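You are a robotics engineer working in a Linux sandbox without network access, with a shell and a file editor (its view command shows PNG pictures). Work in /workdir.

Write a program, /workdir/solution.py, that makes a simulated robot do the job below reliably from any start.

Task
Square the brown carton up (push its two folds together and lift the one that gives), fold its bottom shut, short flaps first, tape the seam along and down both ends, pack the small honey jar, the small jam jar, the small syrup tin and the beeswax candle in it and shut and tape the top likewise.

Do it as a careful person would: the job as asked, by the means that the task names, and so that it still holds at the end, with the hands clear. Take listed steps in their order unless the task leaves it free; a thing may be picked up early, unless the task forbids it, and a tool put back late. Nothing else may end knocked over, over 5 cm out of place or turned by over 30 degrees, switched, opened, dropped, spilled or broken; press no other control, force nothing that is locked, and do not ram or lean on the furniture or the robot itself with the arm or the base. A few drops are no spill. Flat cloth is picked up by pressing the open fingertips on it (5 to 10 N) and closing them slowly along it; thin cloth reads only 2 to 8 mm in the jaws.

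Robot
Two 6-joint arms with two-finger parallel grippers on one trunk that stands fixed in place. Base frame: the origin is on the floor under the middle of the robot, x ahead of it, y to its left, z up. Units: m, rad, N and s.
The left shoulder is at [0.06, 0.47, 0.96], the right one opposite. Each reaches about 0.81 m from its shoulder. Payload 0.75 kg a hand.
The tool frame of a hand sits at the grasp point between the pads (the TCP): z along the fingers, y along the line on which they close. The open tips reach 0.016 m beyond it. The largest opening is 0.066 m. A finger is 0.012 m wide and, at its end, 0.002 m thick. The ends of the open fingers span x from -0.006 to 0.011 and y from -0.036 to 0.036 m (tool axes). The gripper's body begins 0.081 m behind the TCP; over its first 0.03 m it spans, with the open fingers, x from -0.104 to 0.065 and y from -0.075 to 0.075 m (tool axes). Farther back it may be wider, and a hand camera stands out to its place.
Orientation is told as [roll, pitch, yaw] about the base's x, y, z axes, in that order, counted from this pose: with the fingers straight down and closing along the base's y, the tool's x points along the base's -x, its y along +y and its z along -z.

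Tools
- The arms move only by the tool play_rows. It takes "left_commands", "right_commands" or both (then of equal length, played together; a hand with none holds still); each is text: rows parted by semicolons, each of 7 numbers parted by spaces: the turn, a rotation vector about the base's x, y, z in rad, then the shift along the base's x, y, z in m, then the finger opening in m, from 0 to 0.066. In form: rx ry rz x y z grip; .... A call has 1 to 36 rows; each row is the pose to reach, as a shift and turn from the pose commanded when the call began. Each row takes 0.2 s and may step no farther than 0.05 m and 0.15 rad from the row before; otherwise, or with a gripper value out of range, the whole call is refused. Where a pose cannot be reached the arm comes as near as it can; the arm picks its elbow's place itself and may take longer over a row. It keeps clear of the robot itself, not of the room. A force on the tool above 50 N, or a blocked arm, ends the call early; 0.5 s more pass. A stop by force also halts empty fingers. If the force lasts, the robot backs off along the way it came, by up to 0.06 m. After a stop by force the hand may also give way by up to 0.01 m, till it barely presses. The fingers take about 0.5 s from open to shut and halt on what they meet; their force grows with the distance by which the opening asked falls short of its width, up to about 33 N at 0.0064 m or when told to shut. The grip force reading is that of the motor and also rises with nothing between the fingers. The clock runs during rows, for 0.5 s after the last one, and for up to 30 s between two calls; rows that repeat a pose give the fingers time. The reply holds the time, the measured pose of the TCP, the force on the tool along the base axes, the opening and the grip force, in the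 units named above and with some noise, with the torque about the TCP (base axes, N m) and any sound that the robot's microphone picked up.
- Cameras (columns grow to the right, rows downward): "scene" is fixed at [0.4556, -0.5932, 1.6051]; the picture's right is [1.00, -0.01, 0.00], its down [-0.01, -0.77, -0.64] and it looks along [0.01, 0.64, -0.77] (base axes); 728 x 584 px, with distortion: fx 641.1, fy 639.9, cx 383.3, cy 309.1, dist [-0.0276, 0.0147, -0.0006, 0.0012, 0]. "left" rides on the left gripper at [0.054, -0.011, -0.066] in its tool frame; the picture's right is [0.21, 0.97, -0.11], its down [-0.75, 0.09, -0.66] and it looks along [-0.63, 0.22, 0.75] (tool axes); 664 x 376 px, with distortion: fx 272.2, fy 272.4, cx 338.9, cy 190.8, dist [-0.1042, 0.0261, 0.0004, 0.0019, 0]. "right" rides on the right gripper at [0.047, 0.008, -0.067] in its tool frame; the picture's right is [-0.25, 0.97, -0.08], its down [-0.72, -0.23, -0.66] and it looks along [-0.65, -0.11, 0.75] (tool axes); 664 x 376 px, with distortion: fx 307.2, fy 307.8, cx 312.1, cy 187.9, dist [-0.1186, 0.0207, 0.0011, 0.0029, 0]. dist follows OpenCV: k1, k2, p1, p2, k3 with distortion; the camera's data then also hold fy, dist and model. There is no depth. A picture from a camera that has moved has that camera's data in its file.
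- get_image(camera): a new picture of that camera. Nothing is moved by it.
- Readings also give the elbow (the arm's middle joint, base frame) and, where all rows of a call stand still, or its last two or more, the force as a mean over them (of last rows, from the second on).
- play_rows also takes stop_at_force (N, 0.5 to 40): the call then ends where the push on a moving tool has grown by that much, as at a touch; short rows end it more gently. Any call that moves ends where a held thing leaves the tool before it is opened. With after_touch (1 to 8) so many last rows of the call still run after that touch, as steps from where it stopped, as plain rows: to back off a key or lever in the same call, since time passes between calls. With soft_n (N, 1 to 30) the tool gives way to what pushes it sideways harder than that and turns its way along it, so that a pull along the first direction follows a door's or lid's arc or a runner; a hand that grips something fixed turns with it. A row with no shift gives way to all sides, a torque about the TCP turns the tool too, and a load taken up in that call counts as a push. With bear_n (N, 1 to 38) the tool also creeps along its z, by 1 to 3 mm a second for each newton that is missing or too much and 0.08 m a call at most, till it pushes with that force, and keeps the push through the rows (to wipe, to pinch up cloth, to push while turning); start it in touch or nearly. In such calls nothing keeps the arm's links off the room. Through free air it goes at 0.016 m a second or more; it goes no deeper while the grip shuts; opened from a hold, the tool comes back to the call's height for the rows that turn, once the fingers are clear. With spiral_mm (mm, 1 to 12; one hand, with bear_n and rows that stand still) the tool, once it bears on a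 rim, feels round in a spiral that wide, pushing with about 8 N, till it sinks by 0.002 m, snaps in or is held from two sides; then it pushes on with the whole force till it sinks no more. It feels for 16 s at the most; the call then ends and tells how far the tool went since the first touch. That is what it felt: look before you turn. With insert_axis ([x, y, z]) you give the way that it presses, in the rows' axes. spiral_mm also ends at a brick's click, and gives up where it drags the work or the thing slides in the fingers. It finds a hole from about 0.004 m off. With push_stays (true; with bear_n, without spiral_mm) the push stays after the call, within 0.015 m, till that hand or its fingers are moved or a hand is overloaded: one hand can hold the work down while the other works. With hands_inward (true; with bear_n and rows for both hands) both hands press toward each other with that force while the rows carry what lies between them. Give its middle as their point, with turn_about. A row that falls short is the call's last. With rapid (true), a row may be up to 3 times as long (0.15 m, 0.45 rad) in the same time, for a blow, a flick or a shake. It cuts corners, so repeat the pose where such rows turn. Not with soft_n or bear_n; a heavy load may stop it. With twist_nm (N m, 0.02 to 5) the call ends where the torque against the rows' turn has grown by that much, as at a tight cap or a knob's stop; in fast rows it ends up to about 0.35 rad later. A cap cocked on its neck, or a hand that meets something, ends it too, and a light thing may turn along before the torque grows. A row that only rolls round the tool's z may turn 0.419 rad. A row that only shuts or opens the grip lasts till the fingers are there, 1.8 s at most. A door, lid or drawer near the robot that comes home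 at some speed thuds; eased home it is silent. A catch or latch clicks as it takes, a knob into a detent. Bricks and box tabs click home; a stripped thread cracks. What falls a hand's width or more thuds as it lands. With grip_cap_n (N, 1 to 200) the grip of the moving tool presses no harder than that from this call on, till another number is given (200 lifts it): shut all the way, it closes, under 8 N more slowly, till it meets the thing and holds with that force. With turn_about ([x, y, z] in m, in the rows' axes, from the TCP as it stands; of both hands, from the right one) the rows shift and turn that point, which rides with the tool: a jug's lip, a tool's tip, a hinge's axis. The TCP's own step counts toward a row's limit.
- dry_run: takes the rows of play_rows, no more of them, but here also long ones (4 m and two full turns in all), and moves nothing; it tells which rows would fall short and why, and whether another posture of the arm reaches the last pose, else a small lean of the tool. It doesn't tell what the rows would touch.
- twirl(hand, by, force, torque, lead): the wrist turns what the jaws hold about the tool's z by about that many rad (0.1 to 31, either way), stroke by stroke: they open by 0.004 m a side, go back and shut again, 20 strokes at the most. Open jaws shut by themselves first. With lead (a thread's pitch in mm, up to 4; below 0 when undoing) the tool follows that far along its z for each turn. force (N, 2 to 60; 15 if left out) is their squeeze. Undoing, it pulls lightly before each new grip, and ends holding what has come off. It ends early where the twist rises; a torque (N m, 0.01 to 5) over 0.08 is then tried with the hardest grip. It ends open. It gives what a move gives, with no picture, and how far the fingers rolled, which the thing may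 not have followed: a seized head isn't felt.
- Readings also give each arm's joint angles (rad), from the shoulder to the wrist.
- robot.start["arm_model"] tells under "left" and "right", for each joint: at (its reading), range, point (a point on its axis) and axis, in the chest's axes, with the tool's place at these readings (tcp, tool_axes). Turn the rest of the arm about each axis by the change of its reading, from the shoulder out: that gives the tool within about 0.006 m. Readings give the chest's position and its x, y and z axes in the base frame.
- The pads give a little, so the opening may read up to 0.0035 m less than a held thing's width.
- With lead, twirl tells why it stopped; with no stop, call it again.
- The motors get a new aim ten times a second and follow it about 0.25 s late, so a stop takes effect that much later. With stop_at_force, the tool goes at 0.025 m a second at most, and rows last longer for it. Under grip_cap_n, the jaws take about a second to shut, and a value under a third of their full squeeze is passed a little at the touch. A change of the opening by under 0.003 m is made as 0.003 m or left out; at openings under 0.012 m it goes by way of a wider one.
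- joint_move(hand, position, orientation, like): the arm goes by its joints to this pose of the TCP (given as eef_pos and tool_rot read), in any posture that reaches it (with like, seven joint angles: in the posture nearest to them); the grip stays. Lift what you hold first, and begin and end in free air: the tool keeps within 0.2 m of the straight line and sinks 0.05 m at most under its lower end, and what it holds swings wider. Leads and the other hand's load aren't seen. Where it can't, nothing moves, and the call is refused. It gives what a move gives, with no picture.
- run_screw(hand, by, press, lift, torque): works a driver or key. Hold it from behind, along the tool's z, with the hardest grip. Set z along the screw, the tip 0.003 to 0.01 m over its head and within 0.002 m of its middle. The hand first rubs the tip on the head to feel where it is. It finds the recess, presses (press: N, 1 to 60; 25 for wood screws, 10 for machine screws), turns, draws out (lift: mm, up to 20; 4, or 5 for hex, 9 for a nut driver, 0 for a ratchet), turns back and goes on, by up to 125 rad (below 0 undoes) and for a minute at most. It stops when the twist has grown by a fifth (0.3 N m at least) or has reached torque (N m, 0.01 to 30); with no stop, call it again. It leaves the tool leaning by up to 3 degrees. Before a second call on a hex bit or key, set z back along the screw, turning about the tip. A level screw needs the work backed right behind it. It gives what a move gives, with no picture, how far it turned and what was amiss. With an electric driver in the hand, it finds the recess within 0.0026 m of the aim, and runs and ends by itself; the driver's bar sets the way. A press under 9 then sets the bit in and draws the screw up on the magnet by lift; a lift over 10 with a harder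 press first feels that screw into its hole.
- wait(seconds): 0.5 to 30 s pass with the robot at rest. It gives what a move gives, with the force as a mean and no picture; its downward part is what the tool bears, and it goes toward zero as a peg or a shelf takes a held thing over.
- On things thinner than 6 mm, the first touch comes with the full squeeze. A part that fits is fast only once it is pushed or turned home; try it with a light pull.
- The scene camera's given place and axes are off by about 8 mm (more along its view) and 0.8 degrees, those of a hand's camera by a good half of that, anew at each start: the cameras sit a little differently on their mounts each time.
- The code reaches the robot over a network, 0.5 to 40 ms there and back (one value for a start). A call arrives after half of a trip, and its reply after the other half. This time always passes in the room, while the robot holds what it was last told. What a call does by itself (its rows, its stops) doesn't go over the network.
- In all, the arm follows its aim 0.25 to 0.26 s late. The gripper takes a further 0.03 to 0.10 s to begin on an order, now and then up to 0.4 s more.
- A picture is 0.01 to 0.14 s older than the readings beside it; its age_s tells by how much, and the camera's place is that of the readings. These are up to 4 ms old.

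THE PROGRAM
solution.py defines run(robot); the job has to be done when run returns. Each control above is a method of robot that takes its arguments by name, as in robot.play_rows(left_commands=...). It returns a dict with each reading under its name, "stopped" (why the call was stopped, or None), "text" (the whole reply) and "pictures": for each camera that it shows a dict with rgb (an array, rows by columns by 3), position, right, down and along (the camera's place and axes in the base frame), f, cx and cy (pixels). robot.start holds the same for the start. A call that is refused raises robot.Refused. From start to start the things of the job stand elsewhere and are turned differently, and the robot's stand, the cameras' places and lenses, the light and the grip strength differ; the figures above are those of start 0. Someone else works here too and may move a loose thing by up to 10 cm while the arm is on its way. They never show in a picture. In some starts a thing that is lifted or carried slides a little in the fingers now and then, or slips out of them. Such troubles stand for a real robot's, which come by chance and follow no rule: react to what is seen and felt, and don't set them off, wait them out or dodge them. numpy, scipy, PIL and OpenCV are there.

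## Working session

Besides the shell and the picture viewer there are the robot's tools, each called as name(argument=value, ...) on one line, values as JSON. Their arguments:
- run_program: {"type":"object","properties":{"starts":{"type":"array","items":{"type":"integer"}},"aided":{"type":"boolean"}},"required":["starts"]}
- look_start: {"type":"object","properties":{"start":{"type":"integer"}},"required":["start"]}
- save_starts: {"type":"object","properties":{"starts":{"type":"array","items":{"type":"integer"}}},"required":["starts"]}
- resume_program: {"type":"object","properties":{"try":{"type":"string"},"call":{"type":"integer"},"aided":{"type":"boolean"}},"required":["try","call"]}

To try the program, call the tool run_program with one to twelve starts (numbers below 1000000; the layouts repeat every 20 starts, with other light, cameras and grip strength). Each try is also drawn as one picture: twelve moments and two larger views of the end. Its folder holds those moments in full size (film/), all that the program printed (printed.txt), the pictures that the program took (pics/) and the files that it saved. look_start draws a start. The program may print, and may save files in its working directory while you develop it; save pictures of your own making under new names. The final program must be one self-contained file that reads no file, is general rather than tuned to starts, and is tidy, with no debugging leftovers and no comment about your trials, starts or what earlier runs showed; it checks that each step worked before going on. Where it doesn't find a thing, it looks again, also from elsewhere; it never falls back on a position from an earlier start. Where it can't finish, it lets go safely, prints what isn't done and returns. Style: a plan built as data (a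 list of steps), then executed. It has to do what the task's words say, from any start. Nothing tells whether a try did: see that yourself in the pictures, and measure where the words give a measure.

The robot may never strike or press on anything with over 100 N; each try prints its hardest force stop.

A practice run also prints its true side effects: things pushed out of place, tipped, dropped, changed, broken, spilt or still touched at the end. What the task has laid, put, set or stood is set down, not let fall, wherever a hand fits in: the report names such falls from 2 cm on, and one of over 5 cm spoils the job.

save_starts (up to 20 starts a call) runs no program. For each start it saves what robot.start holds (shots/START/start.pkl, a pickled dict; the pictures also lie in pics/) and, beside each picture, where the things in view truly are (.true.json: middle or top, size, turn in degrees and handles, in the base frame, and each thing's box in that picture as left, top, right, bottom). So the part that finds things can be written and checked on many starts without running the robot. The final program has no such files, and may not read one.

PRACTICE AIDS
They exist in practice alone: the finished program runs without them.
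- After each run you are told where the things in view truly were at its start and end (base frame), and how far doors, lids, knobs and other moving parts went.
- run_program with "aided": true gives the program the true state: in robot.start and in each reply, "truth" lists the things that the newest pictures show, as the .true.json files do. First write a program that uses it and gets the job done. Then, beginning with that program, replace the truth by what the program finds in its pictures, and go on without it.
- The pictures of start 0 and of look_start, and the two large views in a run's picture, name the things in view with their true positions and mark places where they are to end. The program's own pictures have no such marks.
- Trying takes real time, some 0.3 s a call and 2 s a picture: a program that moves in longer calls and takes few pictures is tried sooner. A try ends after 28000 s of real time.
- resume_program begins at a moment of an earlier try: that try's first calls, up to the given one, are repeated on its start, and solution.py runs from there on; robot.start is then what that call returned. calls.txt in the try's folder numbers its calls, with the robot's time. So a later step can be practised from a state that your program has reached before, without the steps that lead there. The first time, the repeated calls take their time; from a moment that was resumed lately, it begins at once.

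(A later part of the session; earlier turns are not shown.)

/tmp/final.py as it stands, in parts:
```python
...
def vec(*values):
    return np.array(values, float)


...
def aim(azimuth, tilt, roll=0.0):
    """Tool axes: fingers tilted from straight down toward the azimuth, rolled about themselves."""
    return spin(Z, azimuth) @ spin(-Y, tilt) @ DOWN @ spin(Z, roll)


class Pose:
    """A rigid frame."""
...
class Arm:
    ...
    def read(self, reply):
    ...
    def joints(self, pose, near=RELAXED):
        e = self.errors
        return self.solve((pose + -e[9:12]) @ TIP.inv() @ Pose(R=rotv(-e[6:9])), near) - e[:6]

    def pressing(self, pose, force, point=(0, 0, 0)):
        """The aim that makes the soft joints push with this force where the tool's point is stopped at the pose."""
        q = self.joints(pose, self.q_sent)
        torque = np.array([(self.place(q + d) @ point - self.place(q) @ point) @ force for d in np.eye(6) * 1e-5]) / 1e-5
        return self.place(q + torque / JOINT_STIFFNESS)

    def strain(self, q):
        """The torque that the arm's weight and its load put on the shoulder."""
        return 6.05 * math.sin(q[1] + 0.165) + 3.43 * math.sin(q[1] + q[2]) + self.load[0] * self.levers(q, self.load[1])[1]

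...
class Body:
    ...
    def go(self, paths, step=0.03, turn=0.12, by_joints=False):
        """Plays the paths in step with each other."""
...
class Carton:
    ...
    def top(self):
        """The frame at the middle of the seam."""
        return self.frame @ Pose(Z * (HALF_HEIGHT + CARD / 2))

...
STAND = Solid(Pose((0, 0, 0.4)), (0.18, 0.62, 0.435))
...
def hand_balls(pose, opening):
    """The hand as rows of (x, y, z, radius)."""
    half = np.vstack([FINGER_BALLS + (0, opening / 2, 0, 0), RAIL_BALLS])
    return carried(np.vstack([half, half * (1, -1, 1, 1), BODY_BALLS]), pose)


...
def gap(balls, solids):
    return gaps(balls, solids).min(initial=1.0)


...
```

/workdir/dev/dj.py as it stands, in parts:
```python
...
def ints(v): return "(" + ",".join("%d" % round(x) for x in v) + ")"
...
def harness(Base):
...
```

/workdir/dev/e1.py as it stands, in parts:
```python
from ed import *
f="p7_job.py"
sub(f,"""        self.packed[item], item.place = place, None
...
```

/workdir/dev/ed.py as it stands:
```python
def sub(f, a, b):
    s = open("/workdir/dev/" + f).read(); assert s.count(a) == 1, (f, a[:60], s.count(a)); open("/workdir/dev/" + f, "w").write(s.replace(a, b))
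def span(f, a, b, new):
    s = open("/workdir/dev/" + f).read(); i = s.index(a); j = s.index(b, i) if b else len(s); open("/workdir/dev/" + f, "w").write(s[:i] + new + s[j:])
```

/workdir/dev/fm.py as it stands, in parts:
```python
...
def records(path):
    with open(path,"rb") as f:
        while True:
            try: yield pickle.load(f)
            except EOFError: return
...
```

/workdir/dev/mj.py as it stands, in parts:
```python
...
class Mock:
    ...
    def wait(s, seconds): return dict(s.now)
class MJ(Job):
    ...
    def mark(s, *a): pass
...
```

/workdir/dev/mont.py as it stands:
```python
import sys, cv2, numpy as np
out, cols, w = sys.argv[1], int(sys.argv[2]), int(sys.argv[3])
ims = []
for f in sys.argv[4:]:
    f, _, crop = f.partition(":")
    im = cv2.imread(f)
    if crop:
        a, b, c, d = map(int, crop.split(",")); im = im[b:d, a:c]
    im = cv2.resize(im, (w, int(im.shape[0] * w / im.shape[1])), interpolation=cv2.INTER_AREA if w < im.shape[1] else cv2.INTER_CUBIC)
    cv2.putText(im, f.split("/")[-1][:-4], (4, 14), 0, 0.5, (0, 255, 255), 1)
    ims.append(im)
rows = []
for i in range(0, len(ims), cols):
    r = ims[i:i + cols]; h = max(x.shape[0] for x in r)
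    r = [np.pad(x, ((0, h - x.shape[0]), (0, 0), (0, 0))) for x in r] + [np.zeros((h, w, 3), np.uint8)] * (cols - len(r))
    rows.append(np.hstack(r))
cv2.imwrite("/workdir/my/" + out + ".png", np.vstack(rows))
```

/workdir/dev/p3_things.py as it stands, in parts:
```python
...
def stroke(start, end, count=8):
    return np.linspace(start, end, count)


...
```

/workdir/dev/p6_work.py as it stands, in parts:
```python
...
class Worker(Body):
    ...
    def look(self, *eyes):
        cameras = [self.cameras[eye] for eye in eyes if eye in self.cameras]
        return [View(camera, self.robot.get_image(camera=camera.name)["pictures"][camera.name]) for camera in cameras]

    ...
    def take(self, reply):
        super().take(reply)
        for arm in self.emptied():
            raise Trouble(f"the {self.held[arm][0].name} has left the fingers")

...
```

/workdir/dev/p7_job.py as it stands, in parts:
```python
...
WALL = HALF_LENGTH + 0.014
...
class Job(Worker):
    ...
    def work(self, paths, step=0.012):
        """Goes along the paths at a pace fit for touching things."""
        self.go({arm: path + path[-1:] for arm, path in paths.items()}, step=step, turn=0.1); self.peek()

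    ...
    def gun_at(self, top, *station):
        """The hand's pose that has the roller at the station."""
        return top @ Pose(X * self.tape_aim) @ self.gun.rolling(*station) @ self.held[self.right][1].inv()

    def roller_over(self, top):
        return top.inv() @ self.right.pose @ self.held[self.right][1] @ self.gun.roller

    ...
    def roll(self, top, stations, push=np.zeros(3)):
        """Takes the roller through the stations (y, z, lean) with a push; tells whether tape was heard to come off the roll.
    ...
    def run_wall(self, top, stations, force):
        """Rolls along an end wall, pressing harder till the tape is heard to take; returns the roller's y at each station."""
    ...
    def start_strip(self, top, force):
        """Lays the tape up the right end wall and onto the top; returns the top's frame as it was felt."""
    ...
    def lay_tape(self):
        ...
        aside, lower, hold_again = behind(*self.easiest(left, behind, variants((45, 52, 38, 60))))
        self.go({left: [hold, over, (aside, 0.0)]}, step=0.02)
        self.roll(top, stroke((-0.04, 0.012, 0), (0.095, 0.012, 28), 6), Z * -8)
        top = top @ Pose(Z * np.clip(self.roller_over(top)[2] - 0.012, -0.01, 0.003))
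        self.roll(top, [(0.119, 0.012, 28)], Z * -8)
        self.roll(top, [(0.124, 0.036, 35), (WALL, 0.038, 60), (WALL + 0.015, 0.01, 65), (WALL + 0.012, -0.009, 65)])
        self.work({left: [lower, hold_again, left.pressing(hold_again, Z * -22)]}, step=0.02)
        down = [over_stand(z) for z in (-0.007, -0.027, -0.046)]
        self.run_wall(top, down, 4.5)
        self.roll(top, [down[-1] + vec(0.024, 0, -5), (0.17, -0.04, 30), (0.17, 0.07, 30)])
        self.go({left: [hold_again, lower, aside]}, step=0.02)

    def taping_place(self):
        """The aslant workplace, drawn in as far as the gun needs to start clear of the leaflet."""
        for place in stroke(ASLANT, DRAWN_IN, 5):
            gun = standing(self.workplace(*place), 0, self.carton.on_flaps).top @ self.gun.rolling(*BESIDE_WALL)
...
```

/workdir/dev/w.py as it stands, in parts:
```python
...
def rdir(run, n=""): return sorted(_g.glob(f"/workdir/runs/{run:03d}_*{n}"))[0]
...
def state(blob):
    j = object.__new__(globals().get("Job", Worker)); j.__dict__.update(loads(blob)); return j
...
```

```bash
cd /workdir/dev; sed -n 350,368p ../runs/107_start702/notes.txt; cat > t6.py <<'E'
exec(open("/workdir/dev/w.py").read())
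for run, st in ((107,702),(107,709),(107,719),(107,711)):
    recs = [r for r in records(rdir(run, st) + "/marks.pkl") if r["tag"] == "start"]
    for rec in recs[:2]:
        j = state(rec["state"]); R = j.right; top = j.carton.top
        def over_stand(z): return next((WALL, z, lean) for lean in range(65, 0, -2) if gap(hand_balls(j.gun_at(top, WALL, z, lean), 0), [STAND]) > 0)
        down = [over_stand(z) for z in (-0.007, -0.027, -0.046)]
        print(st, rec["n"], top.p.round(3), down)
        if st != 702: continue
        for s in [down[-1], down[-1] + vec(0.024,0,-5), *stroke(down[-1] + vec(0.024,0,-5), (0.17,-0.04,30), 5)[1:], (0.17,0.07,30)]:
            P = j.gun_at(top, *s); q = R.joints(P, R.q_sent)
            print(np.round(s,3), ints(P.p*1000), ints(q*100), "strain %.1f" % R.strain(q), "gap %.3f" % gap(hand_balls(P, 0.02), [STAND]))
E
python3 t6.py
```

```text
    (1,-1,0) yaw-0 sh2/2
roll (5,132,-10) F(8,18,-12) true(6,136,-13) slip(1,1,0)(0,-1) carton(-1,-2,2) g-0
roll (5,133,-17) F(4,12,-8) true(6,137,-21) slip(0,1,0)(0,-2) carton(-1,-2,2) g-2
roll (5,134,-18) F(-7,-7,-3) true(6,137,-20) slip(0,2,0)(0,-1) carton(-1,-2,2) g-6
TEXT 404 heard: rip
roll (6,134,-14) F(-5,-5,-1) true(6,136,-14) slip(-1,2,0)(0,0) carton(-1,-2,2) g-8
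TEXT 405 heard: rip
roll (6,133,-25) F(-6,-5,1) true(5,137,-27) slip(-1,1,0)(-1,-1) carton(-1,-2,2) g-9
TEXT 406 heard: rip
roll (4,134,-51) F(6,18,-10) true(5,136,-51) slip(-1,2,0)(0,0) carton(-1,-2,2) g-11
TEXT 407 stopped in row 11 (right hand): the arm was blocked (hand on the robot's body); the commanded pose is now the measured one
TROUBLE tape the top [1943, 1925, 1860, 233, 271, 2222, 1178] the move was stopped in row 11 (right hand): the arm was blocked (hand on the robot's body
TEXT 414 heard: snap
hoisted 0.0000 (381,-663,933) F(10,-1,-4) true(-312,-428,-65) slip(-19,-1,-55)(48,0) carton(357,-80,837) g0
put tape gun (0,0,0)
easiest look 0 0
easiest look 0 0
fit 0.70
track moved1 (1,0,0) yaw0 sh2/2 fl(74,87,70,92)/(90,90,90,90)
702 162 [ 0.409 -0.072  0.922] [(0.1358, -0.007, 65), (0.1358, -0.027, 65), (0.1358, -0.046, 65)]
[ 0.136 -0.046 65.   ] (224,156,986) (156,67,152,104,-100,-187) strain 9.8 gap 0.072
[ 0.16  -0.046 60.   ] (215,166,999) (158,68,146,110,-99,-186) strain 10.0 gap 0.086
[ 0.162 -0.044 52.5  ] (225,155,1019) (156,61,151,109,-96,-174) strain 9.7 gap 0.109
[ 0.165 -0.043 45.   ] (236,143,1036) (154,54,156,108,-94,-161) strain 9.4 gap 0.130
[ 0.167 -0.042 37.5  ] (249,129,1050) (151,48,161,106,-91,-147) strain 9.1 gap 0.149
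[ 0.17 -0.04 30.  ] (263,114,1062) (147,42,167,103,-88,-133) strain 8.8 gap 0.166
[ 0.17  0.07 30.  ] (263,114,1172) (147,30,147,133,-76,-175) strain 8.5 gap 0.274
702 382 [ 0.358 -0.081  0.837] [(0.1358, -0.007, 65), (0.1358, -0.027, 65), (0.1358, -0.046, 59)]
[ 0.136 -0.046 59.   ] (217,163,917) (162,91,132,119,-117,-182) strain 10.5 gap 0.005
[ 0.16  -0.046 54.   ] (210,173,930) (163,91,125,123,-116,-179) strain 10.7 gap 0.019
[ 0.162 -0.044 48.   ] (217,163,944) (162,85,133,122,-115,-167) strain 10.5 gap 0.036
[ 0.165 -0.043 42.   ] (225,151,957) (160,79,140,120,-114,-155) strain 10.2 gap 0.053
[ 0.167 -0.042 36.   ] (234,139,969) (159,73,147,118,-114,-143) strain 10.0 gap 0.068
[ 0.17 -0.04 30.  ] (243,126,978) (157,67,154,116,-113,-130) strain 9.7 gap 0.079
[ 0.17  0.07 30.  ] (243,126,1088) (157,49,145,131,-104,-160) strain 9.3 gap 0.189
709 192 [ 0.393 -0.072  0.931] [(0.1358, -0.007, 65), (0.1358, -0.027, 65), (0.1358, -0.046, 65)]
709 423 [ 0.352 -0.079  0.846] [(0.1358, -0.007, 65), (0.1358, -0.027, 65), (0.1358, -0.046, 63)]
719 184 [ 0.409 -0.069  0.928] [(0.1358, -0.007, 65), (0.1358, -0.027, 65), (0.1358, -0.046, 65)]
719 435 [ 0.378 -0.074  0.843] [(0.1358, -0.007, 65), (0.1358, -0.027, 65), (0.1358, -0.046, 61)]
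711 183 [ 0.41  -0.071  0.936] [(0.1358, -0.007, 65), (0.1358, -0.027, 65), (0.1358, -0.046, 65)]
711 426 [ 0.352 -0.08   0.851] [(0.1358, -0.007, 65), (0.1358, -0.027, 65), (0.1358, -0.046, 65)]
```

```bash
cd /workdir/dev; cat hv2.py; cat > tear.py <<'E'
import glob, re, math, sys
for d in sorted(glob.glob("/workdir/runs/10[0-9]_*")):
    try: notes = open(d + "/notes.txt").read().split("\n"); tr = [l for l in open(d + "/trace.txt") if l[0] == "R"]
    except FileNotFoundError: continue
    T = {int(l.split()[1]): l for l in tr}; clock = {int(l.split()[0]): float(l.split()[1]) for l in open(d + "/calls.txt") if l[0].isdigit()}
    laid = [int(l.split()[3]) for l in notes if l.startswith("MARK laid")]
    if len(laid) < 2: continue
    n = laid[-1]
    a, b = T[n - 2].split(), T[n - 1].split()
    q = [x + y for x, y in zip(eval(a[4][1:]), eval(a[5]))]
    s = 6.05 * math.sin(q[1] / 100 + 0.165) + 3.43 * math.sin((q[1] + q[2]) / 100)
    print(d[-12:], a[2], q[:3], "%.1f" % s, "end", b[3], b[5], b[6], [l.split("heard:")[1] for l in notes if l.startswith(f"TEXT {n-1} ")])
E
python3 tear.py
```

```text
import glob,re,math,sys
rows=[]
for f in sorted(glob.glob('/workdir/runs/1[0-9][0-9]_*/trace.txt')):
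    if int(f.split('/')[-2][:3])<int(sys.argv[1]): continue
    for a in 'LR':
        L=[l.split() for l in open(f) if l[0]==a]
        w=[float(l[-1][1:].split('/')[0]) for l in L]; F=[float(l[-1].split('/')[1]) for l in L]
        q=[[int(x)/100 for x in l[4][2:-1].split(',')] for l in L]; p=[[int(x) for x in l[2][1:-1].split(',')] for l in L]
        for i in range(1,len(L)-2):
            if F[i]>15 and F[i-1]<10 and w[i]>0.02:
                s=6.05*math.sin(q[i][1]+.165)+3.43*math.sin(q[i][1]+q[i][2]); r=math.hypot(p[i][0]-60,abs(p[i][1])-470 if (p[i][1]>0)==(a=='L') else abs(p[i][1])+470)
                rows.append((w[i]<0.03,round(s,2),f.split('/')[-2],a,round(w[i],3),int(r),L[i+1][3],L[i+1][5],L[i+1][6],L[i+2][3],L[i+2][6]))
for r in [r for r in sorted(rows) if r[0]][-24::2]+[r for r in rows if r[0] and '513' in r[2]]+[r for r in sorted(rows) if not r[0]][-22:]: print(*r[1:])
102_start304 (231,159,907) [157, 86, 145] 7.7 end (1,2,-1) (0,1,-1,0,0,-1) F(-1,-1,-10) [' snap']
102_start400 (238,162,905) [157, 88, 141] 7.8 end (1,2,-1) (0,1,-1,-1,0,0) F(0,0,-11) [' snap']
102_start401 (248,174,898) [158, 95, 127] 8.2 end (2,1,-2) (0,1,0,-1,-1,0) F(0,1,-10) [' snap']
102_start402 (241,168,887) [155, 91, 136] 7.9 end (1,2,3) (0,0,-1,0,0,-1) F(-1,-1,-10) []
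102_start403 (233,160,901) [159, 88, 143] 7.8 end (1,2,-2) (0,1,-1,-1,0,0) F(0,0,-11) [' snap']
102_start405 (225,172,998) [160, 72, 136] 7.7 end (1,2,-2) (0,1,0,-1,0,0) F(0,3,-8) [' snap']
102_start406 (233,158,904) [158, 87, 144] 7.7 end (1,2,0) (0,1,-1,-1,0,1) F(0,0,-10) [' snap']
103_start314 (240,146,911) [156, 82, 152] 7.5 end (1,2,-2) (0,1,0,-2,0,1) F(-1,-1,-10) [' snap']
103_start401 (253,169,915) [157, 92, 131] 8.1 end (2,2,-2) (0,1,-1,-2,-1,1) F(0,1,-12) [' snap']
103_start402 (199,159,914) [166, 90, 135] 8.0 end (1,1,-4) (0,1,0,-1,0,1) F(0,1,-11) [' snap']
103_start405 (218,165,915) [162, 88, 137] 7.9 end (1,4,-2) (0,1,-1,-1,0,0) F(0,2,-10) [' snap']
103_start409 (207,158,914) [164, 88, 136] 7.9 end (1,4,-1) (0,2,-1,-1,-1,0) F(-1,-1,-10) [' snap']
103_start411 (203,157,914) [165, 87, 140] 7.8 end (-1,1,-1) (0,0,0,-2,0,1) F(-1,0,-10) [' snap']
103_start412 (278,147,913) [147, 84, 149] 7.6 end (1,3,-3) (0,1,0,-2,0,1) F(-1,0,-11) [' snap']
103_start419 (222,153,910) [159, 86, 143] 7.8 end (1,2,-2) (0,1,-1,0,0,0) F(-1,0,-11) [' snap, rip, snap']
104_start500 (240,161,916) [157, 85, 144] 7.7 end (1,1,-1) (0,0,0,-2,1,1) F(-1,1,-11) [' snap']
104_start503 (231,136,912) [158, 78, 159] 7.3 end (1,2,-1) (0,1,-1,-1,0,0) F(0,0,-11) [' snap']
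104_start504 (232,157,914) [158, 84, 147] 7.6 end (0,2,0) (0,1,-1,0,0,0) F(-1,0,-12) [' snap']
104_start507 (228,154,915) [157, 81, 149] 7.6 end (1,1,-1) (0,0,0,-1,0,1) F(0,0,-11) [' snap']
104_start508 (242,149,910) [157, 85, 148] 7.6 end (1,2,0) (0,1,-1,-1,0,0) F(-1,0,-10) [' snap']
104_start510 (213,165,917) [160, 86, 140] 7.8 end (2,1,-3) (0,1,0,-1,-1,0) F(0,2,-10) [' snap']
104_start515 (268,160,911) [149, 89, 138] 7.9 end (0,2,-2) (0,1,-1,-1,0,0) F(-1,-1,-11) [' snap']
104_start516 (238,138,912) [155, 80, 157] 7.4 end (1,2,-1) (0,1,-1,-1,0,1) F(-1,1,-11) [' snap']
104_start517 (237,157,913) [157, 85, 146] 7.7 end (1,2,-1) (0,1,0,-1,0,1) F(-1,-1,-9) [' snap']
104_start518 (230,149,914) [160, 82, 151] 7.5 end (3,2,0) (0,1,-1,-1,-1,0) F(1,0,-9) [' snap']
106_start506 (257,160,914) [155, 87, 139] 7.8 end (1,1,-1) (0,1,-1,-1,0,0) F(0,0,-11) [' snap']
106_start507 (234,150,911) [156, 82, 150] 7.6 end (1,1,-1) (0,0,0,-2,0,2) F(0,0,-11) [' snap']
106_start513 (226,153,910) [159, 84, 147] 7.6 end (0,3,-4) (0,1,0,-1,0,1) F(-1,0,-12) [' snap']
106_start600 (243,165,914) [157, 88, 138] 7.9 end (1,1,-2) (0,1,0,-2,0,1) F(1,1,-10) [' snap']
106_start603 (238,155,914) [157, 84, 145] 7.7 end (1,1,-1) (0,1,0,-2,-1,1) F(0,0,-10) [' snap']
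106_start612 (274,148,914) [148, 83, 150] 7.6 end (1,3,-3) (0,1,-1,-2,-1,1) F(0,0,-11) [' snap']
106_start615 (244,146,914) [151, 81, 153] 7.5 end (0,1,-2) (0,1,0,-2,-1,1) F(0,0,-10) [' snap']
106_start618 (233,141,912) [159, 80, 155] 7.4 end (2,2,-1) (0,1,-1,-2,0,2) F(-1,1,-10) [' snap']
107_start615 (231,142,916) [153, 79, 157] 7.4 end (1,1,-2) (0,1,0,-1,0,1) F(-1,-1,-11) [' snap']
107_start701 (235,137,913) [158, 79, 159] 7.3 end (1,2,-2) (0,1,0,-1,0,1) F(0,1,-10) [' snap']
107_start705 (220,165,915) [160, 87, 140] 7.8 end (1,2,-1) (0,1,-1,-1,1,1) F(1,1,-11) [' snap']
107_start709 (205,164,912) [165, 91, 132] 8.0 end (1,1,-1) (0,1,-1,-1,-1,0) F(0,0,-10) [' snap']
107_start710 (218,152,912) [158, 83, 150] 7.6 end (1,3,-3) (0,2,-1,-2,0,1) F(0,2,-12) [' snap']
107_start711 (199,162,914) [167, 90, 133] 8.0 end (0,2,-1) (0,0,0,-2,0,1) F(-2,0,-10) [' snap']
107_start714 (231,148,912) [157, 81, 154] 7.4 end (1,2,-2) (0,1,0,-1,0,1) F(-1,0,-11) [' snap']
107_start717 (235,152,912) [157, 83, 149] 7.6 end (2,1,1) (0,1,-1,-1,0,1) F(0,-1,-11) [' snap']
107_start719 (219,155,915) [160, 85, 143] 7.7 end (1,2,-2) (0,1,-1,-1,0,0) F(0,-1,-10) [' snap']
```

```bash
cd /workdir/dev; python3 hv2.py 104 | head -24; ls ../runs | grep 513
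```

```text
6.91 104_start516 R 0.022 450 (-2,-1,-5) (0,1,0,0,0,1) F(6,1,-10) (2,0,-4) F(0,0,-10)
7.41 104_start518 R 0.022 486 (-3,1,-4) (0,0,1,0,-1,0) F(11,-2,-9) (2,1,-4) F(2,0,-11)
7.47 106_start506 R 0.022 487 (2,0,-3) (0,1,-1,0,0,0) F(-1,0,-10) (3,0,-4) F(0,0,-9)
7.51 106_start615 R 0.022 489 (-3,0,-5) (0,1,0,0,0,0) F(8,-1,-8) (0,-2,-4) F(0,0,-10)
7.55 106_start506 R 0.022 493 (2,0,-4) (0,1,-1,0,0,0) F(-1,1,-9) (2,-1,-4) F(0,0,-10)
7.59 104_start503 R 0.022 495 (-1,0,-6) (0,1,0,0,0,0) F(8,1,-9) (2,0,-5) F(1,0,-11)
7.6 106_start615 R 0.022 494 (-5,0,-8) (0,1,1,0,0,0) F(5,0,-10) (0,-2,-4) F(-2,1,-11)
7.61 106_start618 R 0.022 497 (1,0,-5) (0,2,-1,0,0,0) F(0,0,-10) (1,1,-4) F(2,0,-10)
7.64 104_start503 R 0.023 498 (-1,-1,-5) (0,1,0,0,-1,0) F(9,3,-8) (1,-1,-4) F(0,1,-11)
8.21 104_start500 R 0.022 535 (-1,0,-4) (0,1,0,0,-1,0) F(17,2,-7) (2,1,-4) F(0,0,-10)
8.26 106_start612 R 0.022 535 (-1,1,-6) (0,1,0,0,0,1) F(-1,0,-9) (1,2,-6) F(0,0,-10)
8.51 104_start500 R 0.022 552 (-1,0,-6) (0,1,1,0,-1,0) F(16,2,-8) (2,1,-5) F(0,1,-10)
5.92 104_start513 R 0.022 389 (-3,-1,-6) (0,1,0,0,0,0) F(8,0,-10) (1,-2,-2) F(0,0,-10)
5.92 106_start513 R 0.022 389 (-1,-2,-5) (0,1,0,0,0,-1) F(-1,-1,-10) (2,-3,-3) F(1,0,-11)
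5.89 106_start513 R 0.022 387 (-1,-1,-5) (0,1,0,0,-1,-1) F(0,0,-11) (1,-1,-2) F(1,0,-11)
8.21 107_start711 R 0.051 592 (-3,0,-9) (0,1,0,0,0,-1) F(-2,0,-8) (-3,1,-9) F(-3,-1,-9)
8.24 107_start717 L 0.044 630 (-1,0,-8) (0,2,-1,0,0,0) F(-1,1,-7) (-1,0,-8) F(-1,0,-8)
8.24 107_start717 L 0.044 638 (-2,2,-11) (0,2,0,1,0,-1) F(12,-6,-8) (-2,2,-11) F(12,-6,-8)
8.31 106_start612 L 0.044 595 (1,-1,-5) (0,1,-1,0,0,0) F(0,-1,-5) (0,-1,-5) F(1,0,-6)
8.32 104_start515 R 0.035 609 (0,-1,-2) (0,0,0,0,0,0) F(1,0,-6) (0,-1,-2) F(1,1,-7)
8.55 104_start515 L 0.05 663 (-3,0,-10) (0,1,0,0,0,-1) F(0,0,-7) (-3,0,-10) F(2,-1,-7)
8.64 104_start517 L 0.044 633 (3,0,-3) (0,2,-2,0,0,0) F(-2,0,-6) (3,0,-3) F(-1,0,-6)
8.67 107_start615 L 0.051 655 (0,0,-7) (0,2,-2,1,1,0) F(-2,1,-7) (0,-1,-6) F(-2,2,-7)
8.68 106_start615 L 0.051 656 (-1,-1,-4) (0,1,0,0,0,0) F(5,-2,-6) (-1,-1,-3) F(7,-2,-6)
104_start513
105_start513
106_start513
```

```bash
cd /workdir; grep -E "^R (46[6-9]|47[0-9]|52[6-9]|53[0-7]|59[0-3]|65[3-6]) " runs/107_start702/trace.txt | grep -v "(0,0,0,0,0,0)"; grep TROUBLE runs/107_start702/notes.txt | cut -c1-200; sed -n 411,415p runs/107_start702/calls.txt; ls runs/107_start702/film
```

```text
R 466 (215,175,938) (-8,4,-2) q(163,92,121,127,-116,-208) (1,1,-1,-1,0,3) F(-4,16,-9) w0.0224/28
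R 467 (215,176,939) (-7,3,-1) q(163,92,120,127,-116,-213) (1,1,0,-2,0,4) F(-2,-9,-4) w0.0231/28
R 468 (215,177,939) (-7,4,2) q(163,92,120,127,-116,-220) (1,1,-1,-1,0,4) F(-1,-12,-2) w0.0238/28
R 469 (214,177,939) (-7,4,2) q(163,92,120,127,-116,-224) (1,1,-1,-1,0,5) F(-2,-6,-2) w0.0244/28
R 470 (214,178,940) (-8,4,1) q(163,92,119,127,-116,-228) (1,1,-1,-2,0,5) F(-1,-12,-1) w0.0249/28
R 471 (214,178,919) (-12,6,7) q(163,97,118,126,-117,-227) (2,0,-1,-2,0,3) F(-2,-11,1) w0.0249/28
R 472 (218,171,912) (-13,6,1) q(162,96,123,124,-117,-217) (2,1,-1,-3,0,4) F(-5,21,-11) w0.0251/28
R 473 (236,135,1100) (-25,34,-203) q(158,51,139,134,-103,-166) (5,44,-11,-12,-11,-2) F(1,-14,0) w0.0217/28
R 479 (211,169,947) (-1,0,-19) q(163,84,130,126,-111,-177) (0,3,-1,0,0,1) F(-1,16,-12) w0.0217/29
R 526 (218,173,937) (-9,4,-3) q(162,91,122,126,-116,-206) (1,1,-1,-2,0,3) F(-4,17,-9) w0.0224/28
R 527 (217,174,937) (-7,3,-2) q(162,92,122,126,-116,-212) (1,1,-1,-1,0,4) F(-2,-9,-3) w0.0231/28
R 528 (217,174,917) (-8,5,6) q(162,96,121,125,-117,-215) (1,0,-1,-2,0,4) F(-1,-12,2) w0.0237/28
R 529 (224,164,915) (-11,4,-1) q(161,93,128,122,-118,-204) (2,1,0,-2,0,3) F(-4,19,-12) w0.0244/27
R 530 (238,133,1095) (-20,27,-199) q(158,51,140,133,-104,-164) (4,42,-6,-14,-11,2) F(1,-6,0) w0.0217/28
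R 536 (217,160,946) (-1,-1,-18) q(161,82,136,123,-112,-171) (0,2,0,1,0,2) F(-1,14,-12) w0.0217/28
R 537 (612,-474,1206) (1,-2,-13) q(0,-5,185,0,-30,-50) (-1,1,1,-5,0,6) F(13,1,-3) w0.0217/28
R 590 (220,175,917) (-8,4,5) q(162,97,118,126,-118,-216) (1,0,-1,-2,0,4) F(-1,-13,0) w0.0239/28
R 591 (224,168,909) (-11,5,0) q(162,97,122,124,-118,-212) (2,1,-1,-1,0,3) F(-4,20,-11) w0.0251/28
R 592 (237,136,1098) (-25,34,-202) q(158,52,138,135,-104,-166) (5,44,-11,-12,-11,-2) F(1,-13,0) w0.0217/28
R 653 (215,179,919) (-11,5,8) q(163,97,117,126,-117,-226) (1,0,-1,-2,0,4) F(0,-7,-1) w0.0246/28
R 654 (220,171,911) (-12,5,2) q(162,97,122,124,-118,-215) (2,0,-1,-2,0,3) F(-5,21,-10) w0.0248/28
R 655 (237,136,1098) (-26,35,-201) q(158,51,138,134,-104,-166) (5,44,-11,-13,-11,-3) F(0,-13,2) w0.0217/28
TROUBLE tape the top [1943, 1925, 1860, 233, 271, 2222, 1178] the move was stopped in row 11 (right hand): the arm was blocked (hand on the robot's body
TROUBLE tape the top [1943, 1925, 1860, 233, 271, 2222, 1178] the move was stopped in row 12 (right hand): the arm was blocked; the commanded pose is no
TROUBLE tape the top [1943, 1925, 1860, 233, 271, 2222, 1178] the move was stopped in row 11 (right hand): the arm was blocked; the commanded pose is no
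TROUBLE tape the top [1943, 1925, 1860, 233, 271, 2222, 1178] the move was stopped in row 12 (right hand): the arm was blocked (hand on the robot's body
TROUBLE tape the top [1943, 1925, 1860, 233, 271, 2222, 1178] the move was stopped in row 11 (right hand): the arm was blocked (hand on the robot's body
411 901.8 s joint_move
412 902.5 s play_rows
413 903.9 s play_rows
414 911.7 s play_rows
415 912.4 s play_rows
00_0s.png
01_21s.png
02_102s.png
03_151s.png
04_249s.png
05_357s.png
06_556s.png
07_763s.png
08_945s.png
09_1106s.png
10_1367s.png
11_1552s.png
```

```bash
cd /workdir/dev; cat mkx; cp p7_job.py /tmp/p7_keep.py; PYTHONPATH=. python3 - <<'E'
from ed import *
sub("p7_job.py", """        self.run_wall(top, down, 4.5)
""", """        self.run_wall(top, down, 4.5)
        self.tear = (top, down); self.mark("wall")
        for s in [down[-1] + vec(0.008, 0, 0), down[-1] + vec(0.024, 0, -5), *stroke(down[-1] + vec(0.024, 0, -5), (0.17, -0.04, 30), 8)[1:4]]:
            self.roll(top, [s])
        self.look("scene", left, right)
        raise SystemExit
""")
E
sed -i 's/raise SystemExit/raise KeyboardInterrupt/' p7_job.py
cat > x.py <<'E'
def run(robot):
    j = harness(Job)(robot)
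    left, right = j.arms; top = j.carton.top; self = j
    def behind(tilt):
        return [top @ Pose((x, y, z), aim(-130, tilt)) for x, y, z in ((0.15, 0.06, 0.05), (0.035, -0.02, 0.03), (0.03, -0.02, 0.002))]
    def over_stand(z):
        return next((WALL, z, lean) for lean in range(65, 0, -2) if gap(hand_balls(self.gun_at(top, WALL, z, lean), 0), [STAND]) > 0)
    hold = left.pose; over = hold + Z * 0.073
    top = self.start_strip(top, 6.5)
    self.roll(top, stroke((-0.107, 0.012, 0), (-0.04, 0.012, 0), 3), Z * -8)
    aside, lower, hold_again = behind(45)
    self.go({left: [hold, over, (aside, 0.0)]}, step=0.02)
    self.roll(top, stroke((-0.04, 0.012, 0), (0.095, 0.012, 28), 6), Z * -8)
    top = top @ Pose(Z * np.clip(self.roller_over(top)[2] - 0.012, -0.01, 0.003))
    self.roll(top, [(0.119, 0.012, 28)], Z * -8)
    self.roll(top, [(0.124, 0.036, 35), (WALL, 0.038, 60), (WALL + 0.015, 0.01, 65), (WALL + 0.012, -0.009, 65)])
    self.work({left: [lower, hold_again, left.pressing(hold_again, Z * -22)]}, step=0.02)
    down = [over_stand(z) for z in (-0.007, -0.027, -0.046)]
    self.run_wall(top, down, 4.5)
    self.tear = (top, down); self.mark("wall")
    for s in [down[-1] + vec(0.008, 0, 0), down[-1] + vec(0.024, 0, -5), *stroke(down[-1] + vec(0.024, 0, -5), (0.17, -0.04, 30), 8)[1:3]]:
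        self.roll(top, [s])
    self.look("scene", left, right)
    self.take(self.robot.wait(seconds=2))
E
cp /tmp/p7_keep.py p7_job.py; ./mkx x.py
```

```text
#!/bin/bash
# mkx file.py : dev solution = parts + harness + experiment file
cd /workdir/dev; cat p[0-9]_*.py dj.py "$@" > ../solution.py; python3 -m py_compile ../solution.py; date
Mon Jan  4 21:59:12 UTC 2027
```

resume_program(try="107_start702", call=382, aided=true)

```text
start 702: the program ran to its end; ended at 901 s after 32 calls; force stops 0; side effects: gift carton front top is still touched; gift tape gun is still touched; picture: runs/108_start702/film.png
truly, at the start (base frame, m): brown carton middle [0.409, 0.028, 0.732], turned -103.0 degrees; small honey jar middle [0.533, 0.169, 0.765], turned -66.0 degrees; brown carton inside top [0.365, 0.039, 0.819], turned -103.0 degrees; small jam jar middle [0.449, -0.395, 0.762], turned 15.0 degrees; small syrup tin middle [0.36, 0.229, 0.766], turned 24.0 degrees; beeswax candle middle [0.287, -0.338, 0.759], turned -17.0 degrees; brown carton back wall middle [0.37, -0.137, 0.742], turned to 178.0 degrees (shut 90.0, open 0.0); brown carton back top flap middle [0.461, -0.158, 0.742], turned to 0.0 degrees (shut 90.0, open 0.0); brown carton right top flap middle [0.449, -0.192, 0.735], turned to -0.0 degrees (shut 90.0, open 0.0); brown carton back bottom flap middle [0.279, -0.116, 0.742], turned to 0.0 degrees (shut 90.0, open 0.0); brown carton left bottom flap middle [0.329, 0.083, 0.739], turned to 0.0 degrees (shut 90.0, open 0.0); brown carton left wall middle [0.417, 0.063, 0.739], turned to 2.0 degrees (shut 90.0, open 0.0); brown carton front top flap middle [0.5, 0.007, 0.732], turned to 0.0 degrees (shut 90.0, open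 0.0); brown carton front bottom flap middle [0.317, 0.05, 0.732], turned to 0.0 degrees (shut 90.0, open 0.0); brown carton left top flap middle [0.504, 0.042, 0.739], turned to 0.0 degrees (shut 90.0, open 0.0); carton leaflet middle [0.69, -0.249, 0.863], turned -95.0 degrees
truly, at the end (base frame, m): brown carton middle [0.43, -0.028, 0.783], turned -55.0 degrees; brown carton front top flap middle [0.394, -0.053, 0.833], turned to 90.3 degrees (shut 90.0, open 0.0); brown carton back top flap middle [0.326, -0.108, 0.834], turned to 90.2 degrees (shut 90.0, open 0.0); brown carton right top flap middle [0.404, -0.146, 0.83], turned to 90.0 degrees (shut 90.0, open 0.0); red tape gun middle [0.228, 0.124, 0.925], turned -56.0 degrees; brown carton left top flap middle [0.317, -0.015, 0.83], turned to 90.0 degrees (shut 90.0, open 0.0); brown carton right wall middle [0.43, -0.181, 0.783], turned to 87.7 degrees (shut 90.0, open 0.0); brown carton back wall middle [0.291, -0.133, 0.783], turned to 92.3 degrees (shut 90.0, open 0.0); carton leaflet middle [0.69, -0.249, 0.863], turned -95.0 degrees
truly, parts that move: brown carton back wall turns from 90 (shut) to 0 (open) degrees: 178 at the start, 83.5 to 178 on the way, 92.3 at the end; brown carton back top flap turns from 90 (shut) to 0 (open) degrees: 0 at the start, -12.8 to 90.3 on the way, 90.2 at the end; brown carton right top flap turns from 90 (shut) to 0 (open) degrees: -0 at the start, -0 to 98.5 on the way, 90 at the end; brown carton back bottom flap turns from 90 (shut) to 0 (open) degrees: 0 at the start, -1.5 to 90.3 on the way, 90 at the end; brown carton left bottom flap turns from 90 (shut) to 0 (open) degrees: 0 at the start, 0 to 140.5 on the way, 89.7 at the end; brown carton left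 wall turns from 90 (shut) to 0 (open) degrees: 2 at the start, 2 to 96.5 on the way, 87.7 at the end; brown carton front top flap turns from 90 (shut) to 0 (open) degrees: 0 at the start, -13.4 to 90.3 on the way, 90.3 at the end; brown carton front bottom flap turns from 90 (shut) to 0 (open) degrees: 0 at the start, 0 to 90.3 on the way, 90 at the end
resumed 107_start702 start 0.0005
```

```bash
cd /workdir; grep -E "^R" runs/108_start702/trace.txt | tail -8; tail -9 runs/108_start702/notes.txt; ls runs/108_start702/pics | tail -3; cd dev; python3 mont.py a 2 700 $(ls ../runs/108_start702/pics/*.png | sort -V | tail -3)
```

```text
R 23 (215,176,919) (-11,5,7) q(163,97,118,126,-118,-224) (1,0,-1,-2,0,5) F(-2,-7,0) w0.0244/28
R 24 (219,174,917) (-12,6,7) q(162,97,118,127,-118,-226) (2,0,-1,-2,0,5) F(-3,4,-1) w0.0249/28
R 25 (224,167,910) (-13,6,1) q(162,96,123,124,-119,-218) (2,1,0,-2,0,5) F(-4,21,-11) w0.0256/28
R 26 (201,187,918) (-1,2,3) q(165,99,115,125,-116,-195) (0,0,0,-2,0,1) F(1,-16,0) w0.0258/28
R 27 (196,193,934) (-1,2,0) q(165,98,111,128,-115,-220) (0,1,-1,-1,0,1) F(0,-4,-9) w0.0258/28
R 28 (201,187,944) (1,2,-8) q(165,93,116,127,-115,-212) (0,2,-1,-1,0,0) F(-2,19,-11) w0.0258/28
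R 29 (206,179,954) (1,1,-6) q(164,89,122,126,-114,-204) (0,1,0,-2,0,1) F(-1,15,-11) w0.0256/28
R 32 (206,179,954) (1,1,-6) q(164,89,122,126,-114,-204) (0,1,0,-2,0,1) F(0,10,-9) w0.0256/28
roll (5,134,-25) F(-6,-5,0) true(7,137,-27) slip(0,2,0)(0,-1) carton(-1,-2,2) g-11
roll (5,133,-30) F(0,5,-1) true(6,137,-30) slip(-1,1,0)(0,0) carton(-1,-2,2) g-13
TEXT 25 heard: rip, snap, rip
roll (4,133,-54) F(8,20,-11) true(2,136,-53) slip(-3,2,1)(-1,0) carton(-1,-2,2) g-15
MARK wall call 25 t=893.4
roll (9,184,-86) F(-8,-14,0) true(5,192,-77) slip(-12,3,1)(-1,0) carton(-1,-2,2) g-16
roll (8,163,-47) F(-2,-4,-9) true(6,172,-40) slip(-12,3,1)(-1,0) carton(-1,-2,2) g-16
roll (8,160,-51) F(9,17,-11) true(6,168,-43) slip(-11,3,1)(-1,1) carton(-1,-2,2) g-16
roll (8,159,-48) F(7,13,-11) true(6,169,-41) slip(-11,2,1)(-1,0) carton(-1,-2,2) g-15
461_left.png
462_right.json
462_right.png
```

View /workdir/my/a.png

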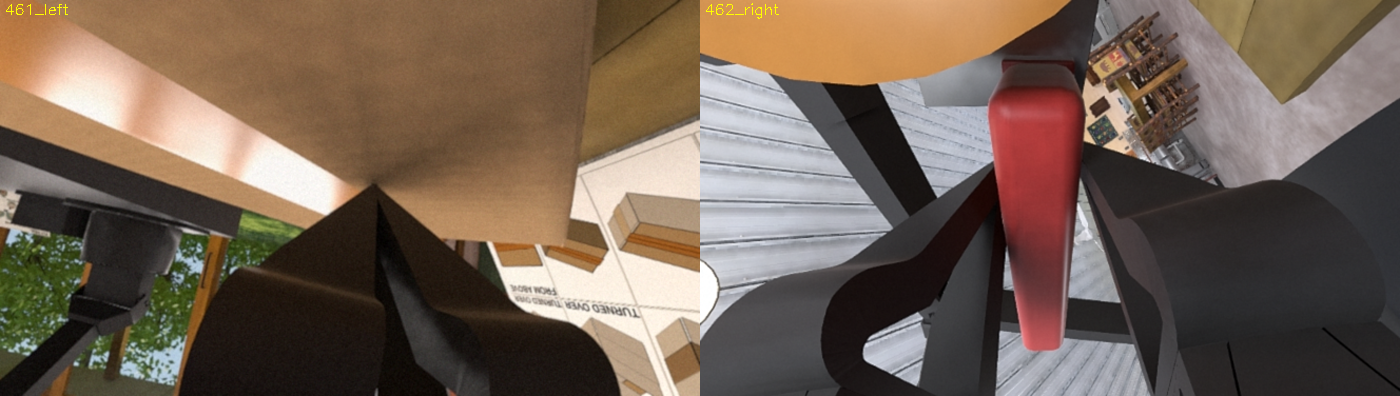

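```bash
cd /workdir; grep -E "^R" runs/104_start513/trace.txt | awk '{split($4,a,","); gsub(/\)/,"",a[3]); if (a[3]<-12) print}' | head -20
```

```text
R 3 (260,-330,1030) (1,0,-1) q(60,-37,199,0,152,60) (0,0,0,0,0,-1) F(6,5,4) w0.0661/0
R 45 (400,-180,940) (1,-1,-1) q(66,4,199,18,61,-191) (0,0,0,0,0,0) F(8,7,1) w0.0661/0
R 47 (530,-150,940) (1,0,-1) q(43,59,114,51,122,-285) (0,1,-1,0,1,0) F(-14,-6,-3) w0.0661/0
R 49 (470,-190,930) (1,-1,-1) q(25,83,102,93,179,-47) (0,0,0,0,0,0) F(-14,-3,1) w0.0661/0
R 53 (410,-70,930) (1,1,-1) q(61,37,168,92,82,83) (0,0,-1,0,0,0) F(-9,-6,1) w0.0661/0
R 57 (280,-440,1030) (0,0,-1) q(13,-44,205,0,154,13) (0,0,0,0,0,0) F(8,1,3) w0.0661/0
R 59 (372,-352,852) (-1,0,-1) q(20,10,217,33,86,-156) (0,0,1,0,-1,0) F(2,0,4) w0.0661/0
R 62 (372,-345,823) (-1,0,-1) q(22,17,219,36,76,-159) (0,0,1,0,0,0) F(1,-1,4) w0.0661/0
R 66 (305,-388,790) (0,-1,-1) q(11,9,249,47,59,-183) (0,1,0,0,0,-1) F(2,0,1) w0.0507/33
R 69 (305,-389,827) (0,-2,-1) q(10,-4,246,40,73,-173) (-1,1,0,0,0,1) F(0,0,-8) w0.0616/0
R 72 (305,-389,827) (0,-2,-1) q(10,-4,246,40,73,-173) (-1,0,0,0,0,1) F(0,0,-8) w0.0616/0
R 73 (305,-389,827) (0,-2,-1) q(10,-4,246,40,73,-173) (-1,0,0,0,0,1) F(0,-1,-8) w0.0616/0
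R 74 (305,-389,827) (0,-2,-1) q(10,-4,246,40,73,-173) (-1,0,0,0,0,1) F(1,0,-8) w0.0616/0
R 75 (305,-389,827) (0,-2,-1) q(10,-4,246,40,73,-173) (-1,0,0,0,0,1) F(1,0,-8) w0.0616/0
R 76 (305,-389,827) (0,-2,-1) q(10,-4,246,40,73,-173) (-1,0,0,0,0,1) F(0,0,-8) w0.0616/0
R 77 (305,-389,827) (0,-2,-1) q(10,-4,246,40,73,-173) (-1,0,0,0,0,1) F(0,0,-7) w0.0616/0
R 78 (305,-389,827) (0,-2,-1) q(10,-4,246,40,73,-173) (-1,0,0,0,0,1) F(-1,-1,-8) w0.0616/0
R 79 (305,-389,827) (0,-2,-1) q(10,-4,246,40,73,-173) (-1,0,0,0,0,1) F(0,-1,-8) w0.0616/0
R 80 (305,-389,827) (0,-2,-1) q(10,-4,246,40,73,-173) (-1,0,0,0,0,1) F(0,0,-7) w0.0616/0
R 114 (287,-194,1085) (0,-1,-1) q(87,-20,168,-1,137,2) (0,0,0,0,0,0) F(7,7,5) w0.0661/0
```

```bash
cd /workdir; python3 - <<'E'
import re,math
for d in ("104_start513","105_start513","106_start513"):
    n=0
    for l in open(f"runs/{d}/trace.txt"):
        w=l.split(); e=eval(w[5])
        if e[1]>=3 and n<7: print(d, l.strip()); n+=1
E
cat runs/108_start702/calls.txt | tail -9
```

```text
104_start513 R 251 (450,-131,876) (-1,-1,-11) q(91,67,122,-54,135,186) (0,3,-1,1,1,0) F(4,5,-9) w0.0507/32
104_start513 R 252 (450,-131,882) (-1,-1,-14) q(91,65,123,-54,135,186) (0,3,-1,1,0,0) F(10,14,-7) w0.0507/33
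104_start513 R 268 (685,-347,798) (-6,1,-27) q(16,98,83,10,103,276) (0,4,0,0,-1,0) F(9,1,-14) w0.0504/33
104_start513 R 269 (685,-347,798) (-7,1,-28) q(16,98,83,10,103,276) (0,4,1,0,-2,0) F(33,4,-11) w0.0504/34
104_start513 R 271 (685,-344,798) (-6,0,-25) q(16,98,85,11,101,277) (0,4,-1,0,0,0) F(8,2,-13) w0.0504/33
104_start513 R 272 (685,-344,798) (-3,2,-22) q(16,98,85,11,101,277) (0,4,-1,0,0,1) F(27,5,-10) w0.0507/33
104_start513 R 274 (692,-340,805) (-7,0,-27) q(16,98,83,11,101,277) (0,4,0,0,0,0) F(8,1,-13) w0.0504/33
105_start513 R 11 (678,-348,800) (-5,0,-22) q(16,99,81,10,110,277) (0,4,-1,0,1,0) F(6,0,-12) w0.0504/33
105_start513 R 12 (658,-352,800) (-7,1,-30) q(15,89,100,10,100,276) (0,5,0,0,0,0) F(31,6,-12) w0.0504/33
105_start513 R 13 (639,-356,800) (-8,-1,-30) q(15,81,116,11,93,275) (0,5,-1,0,0,0) F(28,5,-13) w0.0504/33
105_start513 R 14 (619,-360,800) (-4,-1,-19) q(15,74,129,12,87,274) (0,4,0,0,0,0) F(18,3,-9) w0.0504/33
105_start513 R 25 (374,-116,833) (-1,1,-53) q(84,76,114,0,151,8) (0,8,4,1,-11,0) F(0,-1,-2) w0.0594/0
105_start513 R 46 (382,-107,995) (1,2,-24) q(81,26,142,5,122,291) (0,6,-2,0,2,-30) F(11,11,-1) w0.0504/33
106_start513 R 252 (450,-127,881) (-1,-2,-14) q(92,67,121,-54,135,186) (0,3,-1,0,1,0) F(4,5,-9) w0.0507/33
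106_start513 R 268 (677,-348,800) (-7,1,-25) q(16,99,81,10,110,277) (0,4,0,0,0,1) F(11,1,-13) w0.0504/33
106_start513 R 269 (657,-352,800) (-7,2,-30) q(16,89,100,10,101,276) (0,5,-1,0,0,1) F(32,5,-12) w0.0504/33
106_start513 R 270 (638,-356,800) (-7,-1,-30) q(15,81,116,11,93,275) (0,5,-1,0,0,0) F(27,4,-14) w0.0504/33
106_start513 R 271 (618,-360,800) (-4,-1,-20) q(15,74,129,12,87,274) (0,4,-1,0,0,0) F(19,4,-10) w0.0504/33
106_start513 R 272 (598,-364,800) (-1,-1,-10) q(15,68,141,12,81,272) (0,3,-2,-1,1,0) F(15,3,-9) w0.0504/33
106_start513 R 367 (527,-88,929) (2,-1,-5) q(45,92,65,70,150,-119) (0,3,-4,0,2,1) F(4,2,-5) w0.0305/0
406 892.2 s play_rows
407 893.4 s play_rows
408 895.1 s play_rows
409 896.4 s play_rows
410 897.6 s play_rows
411 898.8 s play_rows
412 898.8 s get_image
413 898.9 s get_image
414 901.5 s wait
```

```bash
cd /workdir/dev; python3 -c "
import cv2; im=cv2.imread('../runs/108_start702/film.png'); print(im.shape); h=im.shape[0]; cv2.imwrite('../my/a.png', im[int(h*0.55):])"
```

```text
(1000, 1280, 3)
```

View /workdir/my/a.png

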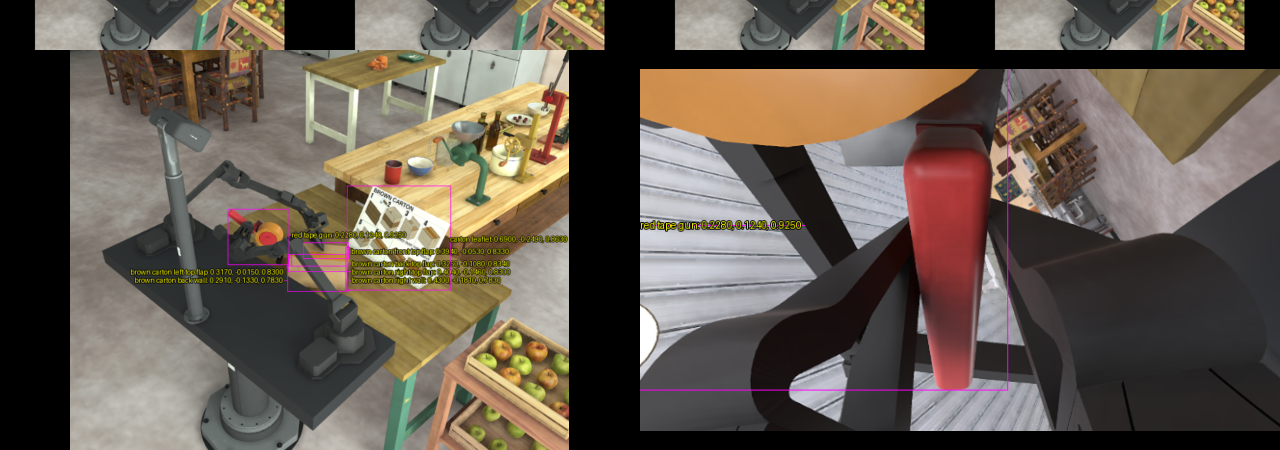

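```bash
cd /workdir/dev; ls ../runs/108_start702/film; python3 -c "
import cv2,glob; f=sorted(glob.glob('../runs/108_start702/film/*.png'))[-1]; im=cv2.imread(f); print(im.shape); h,w=im.shape[:2]; c=im[int(h*0.25):int(h*0.9), int(w*0.05):int(w*0.7)]; c=(255*(c/255.)**0.6).astype('uint8'); cv2.imwrite('../my/a.png', cv2.resize(c,None,fx=1100/c.shape[1],fy=1100/c.shape[1],interpolation=cv2.INTER_CUBIC))"
```

```text
00_0s.png
01_30s.png
02_97s.png
03_125s.png
04_160s.png
05_205s.png
06_301s.png
07_377s.png
08_470s.png
09_586s.png
10_807s.png
11_901s.png
(400, 640, 3)
```

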